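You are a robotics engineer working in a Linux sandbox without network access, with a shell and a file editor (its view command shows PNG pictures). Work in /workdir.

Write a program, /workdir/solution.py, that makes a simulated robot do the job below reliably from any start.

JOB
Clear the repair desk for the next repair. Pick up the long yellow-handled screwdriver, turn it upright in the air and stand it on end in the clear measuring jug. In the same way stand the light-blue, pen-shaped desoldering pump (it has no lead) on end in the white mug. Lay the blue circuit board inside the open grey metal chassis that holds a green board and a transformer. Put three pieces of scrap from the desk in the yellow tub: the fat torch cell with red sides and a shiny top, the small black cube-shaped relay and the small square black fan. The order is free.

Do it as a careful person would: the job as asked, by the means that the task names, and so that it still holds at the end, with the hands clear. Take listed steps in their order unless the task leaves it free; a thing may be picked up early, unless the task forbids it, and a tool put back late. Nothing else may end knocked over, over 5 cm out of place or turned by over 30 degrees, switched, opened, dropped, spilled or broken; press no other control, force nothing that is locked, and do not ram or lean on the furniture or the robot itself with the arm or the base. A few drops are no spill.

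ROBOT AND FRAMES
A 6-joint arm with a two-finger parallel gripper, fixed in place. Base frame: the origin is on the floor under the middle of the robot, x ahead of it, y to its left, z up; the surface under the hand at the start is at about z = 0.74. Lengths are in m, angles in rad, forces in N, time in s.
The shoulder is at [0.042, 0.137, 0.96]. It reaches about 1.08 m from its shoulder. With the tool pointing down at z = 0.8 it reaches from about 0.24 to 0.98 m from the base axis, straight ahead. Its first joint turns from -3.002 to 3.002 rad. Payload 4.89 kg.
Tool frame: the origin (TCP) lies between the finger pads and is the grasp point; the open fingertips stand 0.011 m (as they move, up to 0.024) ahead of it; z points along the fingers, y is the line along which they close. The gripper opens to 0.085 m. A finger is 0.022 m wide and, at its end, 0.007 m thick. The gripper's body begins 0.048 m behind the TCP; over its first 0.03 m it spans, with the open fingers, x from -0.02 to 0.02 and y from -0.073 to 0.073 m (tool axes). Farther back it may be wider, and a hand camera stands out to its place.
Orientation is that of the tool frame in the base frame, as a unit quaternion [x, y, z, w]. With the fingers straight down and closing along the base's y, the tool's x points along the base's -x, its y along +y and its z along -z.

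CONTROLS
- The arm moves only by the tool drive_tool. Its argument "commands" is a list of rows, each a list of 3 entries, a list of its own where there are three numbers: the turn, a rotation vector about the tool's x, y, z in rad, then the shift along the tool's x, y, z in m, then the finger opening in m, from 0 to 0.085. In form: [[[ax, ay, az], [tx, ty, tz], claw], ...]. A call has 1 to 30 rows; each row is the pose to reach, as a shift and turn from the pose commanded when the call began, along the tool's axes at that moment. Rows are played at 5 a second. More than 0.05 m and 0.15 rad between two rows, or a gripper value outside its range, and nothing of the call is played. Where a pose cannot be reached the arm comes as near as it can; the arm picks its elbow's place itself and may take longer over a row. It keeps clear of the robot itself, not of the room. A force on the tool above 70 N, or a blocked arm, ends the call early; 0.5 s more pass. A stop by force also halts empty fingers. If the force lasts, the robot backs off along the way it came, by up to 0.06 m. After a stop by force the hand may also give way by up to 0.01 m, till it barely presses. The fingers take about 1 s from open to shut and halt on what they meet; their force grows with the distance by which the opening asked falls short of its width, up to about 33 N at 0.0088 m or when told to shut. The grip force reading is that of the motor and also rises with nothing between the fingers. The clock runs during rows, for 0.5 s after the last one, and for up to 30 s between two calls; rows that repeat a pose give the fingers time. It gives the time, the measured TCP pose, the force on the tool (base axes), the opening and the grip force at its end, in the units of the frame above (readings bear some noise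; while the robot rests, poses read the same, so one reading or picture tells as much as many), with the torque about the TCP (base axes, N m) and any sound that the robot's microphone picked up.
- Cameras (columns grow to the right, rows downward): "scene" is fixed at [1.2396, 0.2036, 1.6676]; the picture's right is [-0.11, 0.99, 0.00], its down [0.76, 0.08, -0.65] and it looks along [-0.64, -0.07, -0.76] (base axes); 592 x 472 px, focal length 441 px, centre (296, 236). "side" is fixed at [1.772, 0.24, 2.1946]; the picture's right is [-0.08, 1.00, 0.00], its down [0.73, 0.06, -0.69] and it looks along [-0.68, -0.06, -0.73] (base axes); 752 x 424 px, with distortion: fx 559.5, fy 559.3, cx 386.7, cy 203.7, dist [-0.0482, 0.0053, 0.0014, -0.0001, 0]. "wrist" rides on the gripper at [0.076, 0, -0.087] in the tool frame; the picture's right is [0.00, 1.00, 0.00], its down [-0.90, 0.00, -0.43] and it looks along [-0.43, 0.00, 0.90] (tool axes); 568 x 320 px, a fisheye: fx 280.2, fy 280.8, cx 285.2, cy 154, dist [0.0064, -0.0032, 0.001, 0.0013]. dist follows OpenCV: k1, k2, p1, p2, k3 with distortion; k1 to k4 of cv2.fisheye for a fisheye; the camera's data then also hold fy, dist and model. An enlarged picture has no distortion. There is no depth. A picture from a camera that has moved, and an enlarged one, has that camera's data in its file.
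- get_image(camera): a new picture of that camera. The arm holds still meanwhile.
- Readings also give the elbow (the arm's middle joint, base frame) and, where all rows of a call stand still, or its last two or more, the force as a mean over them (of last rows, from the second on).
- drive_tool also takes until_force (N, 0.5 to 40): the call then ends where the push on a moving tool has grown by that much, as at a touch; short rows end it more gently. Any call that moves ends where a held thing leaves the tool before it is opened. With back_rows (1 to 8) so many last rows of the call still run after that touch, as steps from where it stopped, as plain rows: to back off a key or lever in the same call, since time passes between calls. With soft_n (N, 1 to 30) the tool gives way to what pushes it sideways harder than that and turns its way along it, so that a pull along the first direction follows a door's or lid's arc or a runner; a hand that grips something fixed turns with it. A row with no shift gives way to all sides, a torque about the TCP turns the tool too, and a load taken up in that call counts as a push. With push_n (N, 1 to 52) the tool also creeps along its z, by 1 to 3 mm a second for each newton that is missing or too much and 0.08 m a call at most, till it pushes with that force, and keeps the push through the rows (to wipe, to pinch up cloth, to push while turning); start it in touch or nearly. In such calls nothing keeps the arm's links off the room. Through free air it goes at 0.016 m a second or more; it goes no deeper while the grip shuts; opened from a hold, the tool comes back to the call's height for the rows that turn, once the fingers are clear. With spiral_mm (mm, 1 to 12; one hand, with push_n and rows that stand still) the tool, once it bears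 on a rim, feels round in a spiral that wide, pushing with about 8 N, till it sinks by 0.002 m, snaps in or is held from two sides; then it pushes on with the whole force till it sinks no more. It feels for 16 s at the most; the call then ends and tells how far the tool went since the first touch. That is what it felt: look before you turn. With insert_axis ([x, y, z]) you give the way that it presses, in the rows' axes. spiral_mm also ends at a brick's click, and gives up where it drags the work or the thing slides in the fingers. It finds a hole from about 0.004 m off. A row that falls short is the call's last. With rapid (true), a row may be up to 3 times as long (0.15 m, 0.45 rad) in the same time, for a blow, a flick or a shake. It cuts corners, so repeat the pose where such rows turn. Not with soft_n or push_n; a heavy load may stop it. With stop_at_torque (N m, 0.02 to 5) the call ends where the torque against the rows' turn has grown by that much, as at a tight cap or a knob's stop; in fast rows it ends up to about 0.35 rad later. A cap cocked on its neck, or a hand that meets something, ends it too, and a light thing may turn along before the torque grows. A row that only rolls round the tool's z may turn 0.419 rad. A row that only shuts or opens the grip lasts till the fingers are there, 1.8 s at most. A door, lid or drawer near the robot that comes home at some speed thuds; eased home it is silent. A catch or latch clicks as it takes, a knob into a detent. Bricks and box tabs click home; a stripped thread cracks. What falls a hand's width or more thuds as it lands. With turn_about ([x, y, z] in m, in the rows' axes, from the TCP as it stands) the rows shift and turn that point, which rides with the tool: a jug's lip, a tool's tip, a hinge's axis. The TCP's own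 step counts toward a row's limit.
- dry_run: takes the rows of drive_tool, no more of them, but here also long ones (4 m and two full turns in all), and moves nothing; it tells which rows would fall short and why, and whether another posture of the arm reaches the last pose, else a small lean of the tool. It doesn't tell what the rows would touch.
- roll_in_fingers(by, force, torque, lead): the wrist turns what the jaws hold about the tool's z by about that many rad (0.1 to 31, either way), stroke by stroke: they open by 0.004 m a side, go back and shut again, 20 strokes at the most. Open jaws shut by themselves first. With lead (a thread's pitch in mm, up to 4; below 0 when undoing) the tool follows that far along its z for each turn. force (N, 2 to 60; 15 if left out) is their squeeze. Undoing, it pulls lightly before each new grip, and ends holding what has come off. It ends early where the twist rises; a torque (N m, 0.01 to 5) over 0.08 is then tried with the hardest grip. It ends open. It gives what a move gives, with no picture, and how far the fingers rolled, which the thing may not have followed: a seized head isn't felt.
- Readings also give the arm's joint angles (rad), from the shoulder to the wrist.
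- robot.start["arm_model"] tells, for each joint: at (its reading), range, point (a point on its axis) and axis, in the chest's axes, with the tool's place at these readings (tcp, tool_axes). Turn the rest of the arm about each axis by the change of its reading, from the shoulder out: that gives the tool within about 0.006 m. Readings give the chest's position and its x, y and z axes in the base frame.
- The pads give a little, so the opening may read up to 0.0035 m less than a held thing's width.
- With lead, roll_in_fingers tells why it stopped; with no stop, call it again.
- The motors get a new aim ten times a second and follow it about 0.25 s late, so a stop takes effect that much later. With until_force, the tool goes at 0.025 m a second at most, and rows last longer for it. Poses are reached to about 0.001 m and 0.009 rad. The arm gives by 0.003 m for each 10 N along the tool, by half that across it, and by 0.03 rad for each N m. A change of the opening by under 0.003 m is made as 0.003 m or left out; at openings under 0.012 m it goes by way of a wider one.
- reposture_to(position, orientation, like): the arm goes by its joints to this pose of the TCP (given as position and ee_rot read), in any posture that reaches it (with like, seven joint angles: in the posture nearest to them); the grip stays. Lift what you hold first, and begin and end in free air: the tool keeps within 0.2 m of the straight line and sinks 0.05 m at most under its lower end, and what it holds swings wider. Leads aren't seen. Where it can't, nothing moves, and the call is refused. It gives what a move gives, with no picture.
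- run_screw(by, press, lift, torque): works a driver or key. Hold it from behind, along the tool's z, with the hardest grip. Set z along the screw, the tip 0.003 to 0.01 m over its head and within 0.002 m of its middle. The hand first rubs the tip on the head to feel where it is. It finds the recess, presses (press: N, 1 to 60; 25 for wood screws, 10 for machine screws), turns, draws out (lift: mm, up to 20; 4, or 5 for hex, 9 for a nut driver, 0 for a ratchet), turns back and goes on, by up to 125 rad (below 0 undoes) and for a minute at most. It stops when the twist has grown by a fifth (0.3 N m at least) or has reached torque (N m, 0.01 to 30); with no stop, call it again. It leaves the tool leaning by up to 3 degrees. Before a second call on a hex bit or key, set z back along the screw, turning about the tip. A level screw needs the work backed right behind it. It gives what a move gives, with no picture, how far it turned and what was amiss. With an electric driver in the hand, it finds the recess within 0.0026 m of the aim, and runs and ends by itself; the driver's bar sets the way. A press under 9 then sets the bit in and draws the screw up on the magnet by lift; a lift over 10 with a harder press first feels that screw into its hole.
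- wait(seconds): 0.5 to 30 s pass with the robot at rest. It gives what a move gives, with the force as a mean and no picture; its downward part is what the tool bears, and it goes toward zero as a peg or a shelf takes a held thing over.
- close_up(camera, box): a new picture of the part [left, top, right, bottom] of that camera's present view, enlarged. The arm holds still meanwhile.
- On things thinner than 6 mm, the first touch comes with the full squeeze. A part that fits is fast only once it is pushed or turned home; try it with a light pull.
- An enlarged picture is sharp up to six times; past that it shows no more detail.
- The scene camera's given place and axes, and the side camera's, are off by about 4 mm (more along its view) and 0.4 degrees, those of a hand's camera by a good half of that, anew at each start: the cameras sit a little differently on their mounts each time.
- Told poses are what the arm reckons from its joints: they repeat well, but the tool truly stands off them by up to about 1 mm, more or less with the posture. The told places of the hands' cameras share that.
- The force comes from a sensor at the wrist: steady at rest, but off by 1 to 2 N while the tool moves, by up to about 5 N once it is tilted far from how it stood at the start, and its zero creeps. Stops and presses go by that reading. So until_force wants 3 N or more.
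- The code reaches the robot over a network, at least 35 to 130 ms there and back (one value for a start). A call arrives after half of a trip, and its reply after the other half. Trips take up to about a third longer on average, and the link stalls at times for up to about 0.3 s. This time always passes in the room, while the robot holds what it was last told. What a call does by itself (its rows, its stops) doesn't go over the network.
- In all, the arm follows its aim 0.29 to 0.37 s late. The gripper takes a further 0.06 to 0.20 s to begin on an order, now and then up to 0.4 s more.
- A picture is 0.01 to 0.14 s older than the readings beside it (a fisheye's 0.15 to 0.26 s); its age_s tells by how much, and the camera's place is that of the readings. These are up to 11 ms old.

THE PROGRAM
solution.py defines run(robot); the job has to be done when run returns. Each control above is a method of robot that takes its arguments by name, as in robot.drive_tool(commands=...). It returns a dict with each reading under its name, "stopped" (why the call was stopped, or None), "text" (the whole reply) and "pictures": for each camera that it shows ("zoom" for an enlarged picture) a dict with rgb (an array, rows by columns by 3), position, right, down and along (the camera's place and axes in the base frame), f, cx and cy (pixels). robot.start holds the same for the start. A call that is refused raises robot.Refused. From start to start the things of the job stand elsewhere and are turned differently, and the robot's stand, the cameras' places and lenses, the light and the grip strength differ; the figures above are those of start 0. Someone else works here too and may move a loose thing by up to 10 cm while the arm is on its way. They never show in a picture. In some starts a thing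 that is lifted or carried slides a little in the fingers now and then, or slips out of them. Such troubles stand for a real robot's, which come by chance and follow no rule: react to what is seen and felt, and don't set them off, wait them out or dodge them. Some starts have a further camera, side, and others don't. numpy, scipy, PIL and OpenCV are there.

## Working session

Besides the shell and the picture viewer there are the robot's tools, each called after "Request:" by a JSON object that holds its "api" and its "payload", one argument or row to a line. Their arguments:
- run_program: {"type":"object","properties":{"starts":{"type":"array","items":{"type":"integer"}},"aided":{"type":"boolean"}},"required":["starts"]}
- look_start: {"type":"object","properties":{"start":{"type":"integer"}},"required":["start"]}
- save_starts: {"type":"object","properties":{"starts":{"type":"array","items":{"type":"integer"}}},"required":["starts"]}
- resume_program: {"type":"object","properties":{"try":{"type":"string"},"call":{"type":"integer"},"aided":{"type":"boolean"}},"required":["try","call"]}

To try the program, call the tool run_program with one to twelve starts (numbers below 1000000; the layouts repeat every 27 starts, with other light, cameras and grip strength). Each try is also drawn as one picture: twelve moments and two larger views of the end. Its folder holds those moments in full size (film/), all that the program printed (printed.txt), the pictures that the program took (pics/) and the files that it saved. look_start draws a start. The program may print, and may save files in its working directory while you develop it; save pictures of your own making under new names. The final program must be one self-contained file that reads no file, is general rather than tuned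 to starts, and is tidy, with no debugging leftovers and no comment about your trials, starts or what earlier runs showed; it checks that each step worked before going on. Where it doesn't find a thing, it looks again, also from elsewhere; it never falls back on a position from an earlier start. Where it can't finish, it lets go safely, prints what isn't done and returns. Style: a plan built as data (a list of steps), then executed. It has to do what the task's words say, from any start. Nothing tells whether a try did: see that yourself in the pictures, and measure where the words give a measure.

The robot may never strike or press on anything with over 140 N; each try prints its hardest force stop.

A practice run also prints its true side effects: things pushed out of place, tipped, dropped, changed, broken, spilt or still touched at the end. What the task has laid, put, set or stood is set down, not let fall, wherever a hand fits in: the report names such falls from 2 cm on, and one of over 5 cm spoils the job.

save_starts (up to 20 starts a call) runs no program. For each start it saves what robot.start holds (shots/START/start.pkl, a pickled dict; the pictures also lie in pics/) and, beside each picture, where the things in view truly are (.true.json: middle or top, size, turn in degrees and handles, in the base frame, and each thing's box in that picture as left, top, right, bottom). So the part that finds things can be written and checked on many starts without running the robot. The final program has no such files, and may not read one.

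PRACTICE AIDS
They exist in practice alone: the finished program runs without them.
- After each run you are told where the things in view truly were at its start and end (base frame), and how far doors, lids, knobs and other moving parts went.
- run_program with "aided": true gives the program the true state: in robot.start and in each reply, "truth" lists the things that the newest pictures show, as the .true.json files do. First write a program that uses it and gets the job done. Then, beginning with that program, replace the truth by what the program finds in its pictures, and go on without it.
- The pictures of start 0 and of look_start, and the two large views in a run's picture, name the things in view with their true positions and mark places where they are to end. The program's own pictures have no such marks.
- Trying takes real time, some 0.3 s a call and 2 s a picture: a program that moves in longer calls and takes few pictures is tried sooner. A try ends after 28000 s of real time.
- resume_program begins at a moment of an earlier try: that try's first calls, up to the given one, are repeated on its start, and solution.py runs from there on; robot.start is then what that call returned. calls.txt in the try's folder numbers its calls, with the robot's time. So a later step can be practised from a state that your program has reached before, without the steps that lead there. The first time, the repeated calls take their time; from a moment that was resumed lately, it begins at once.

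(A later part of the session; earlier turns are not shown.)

View /workdir/v/ends042.png

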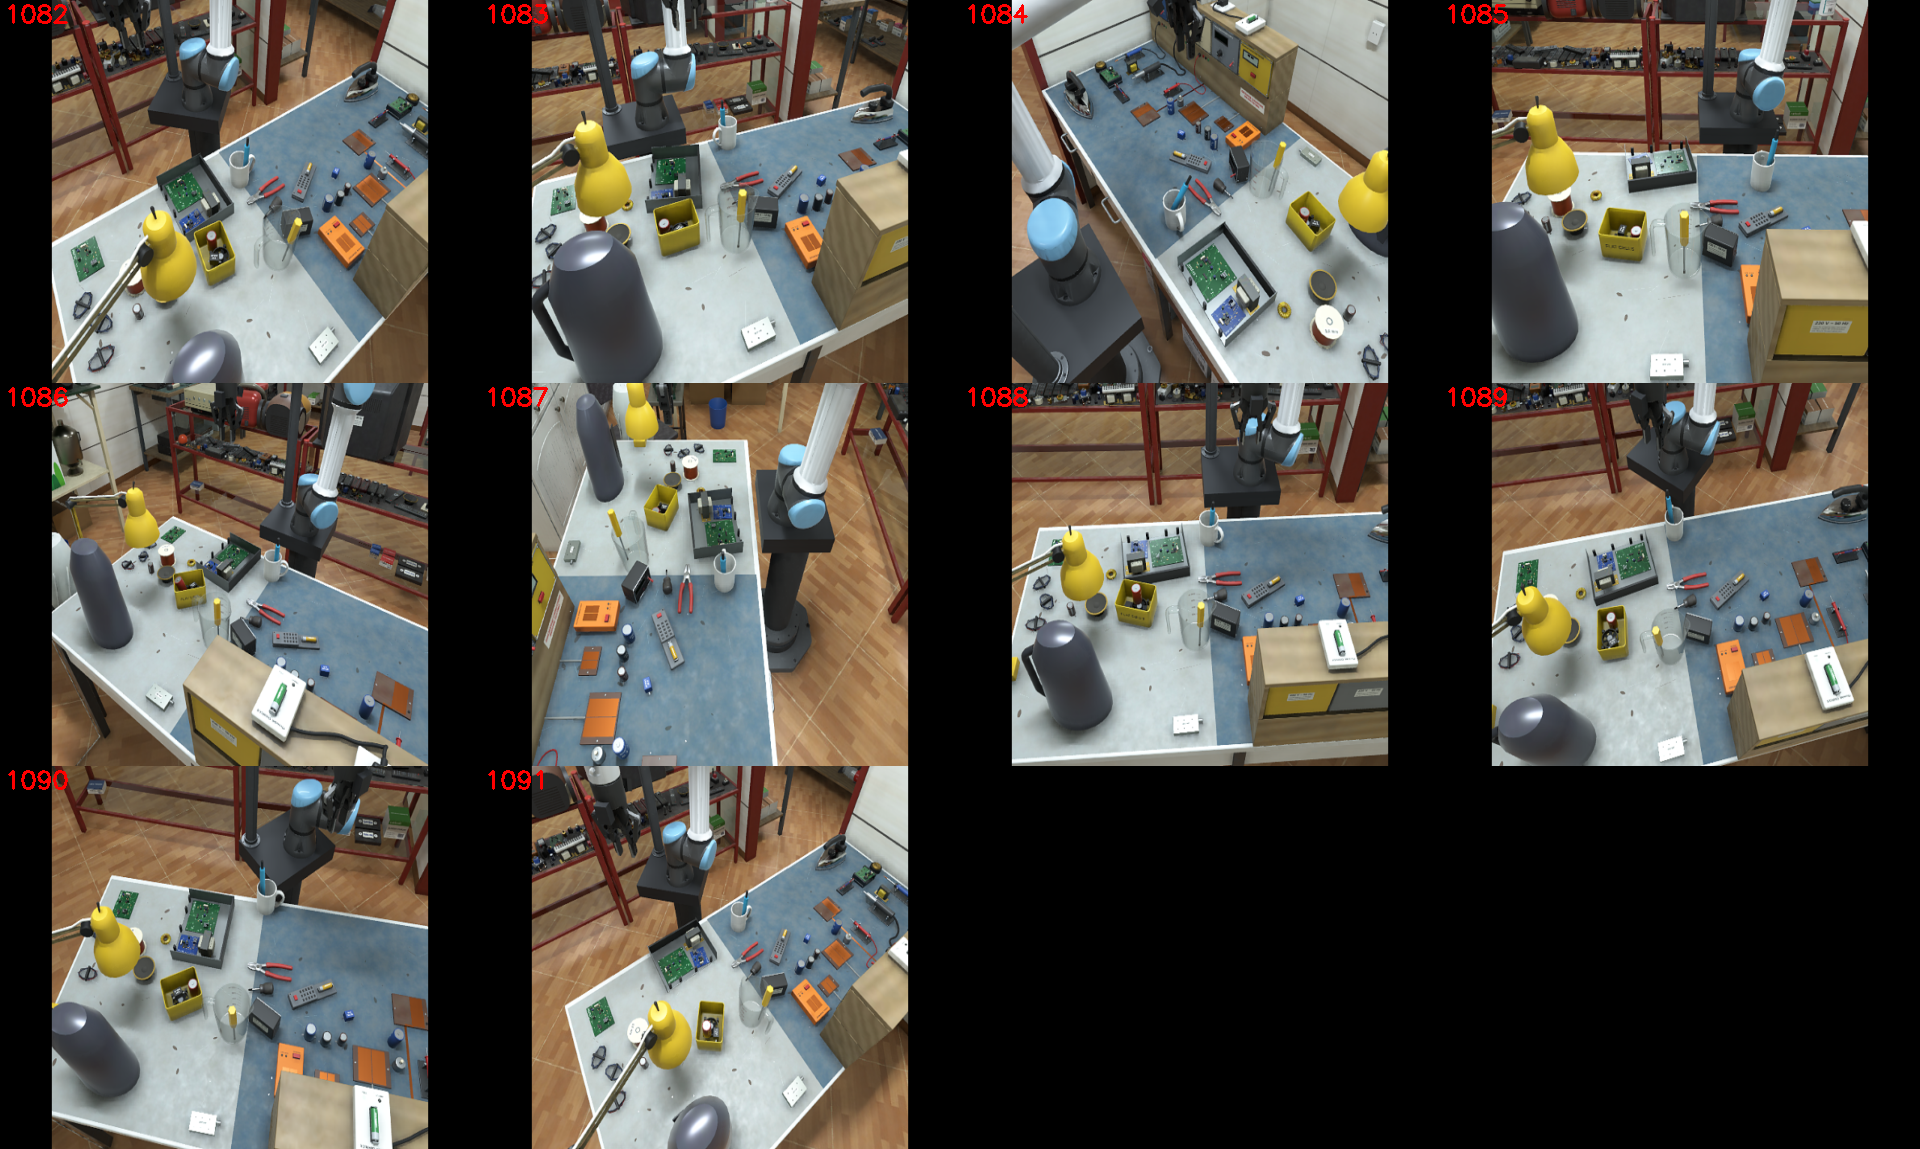

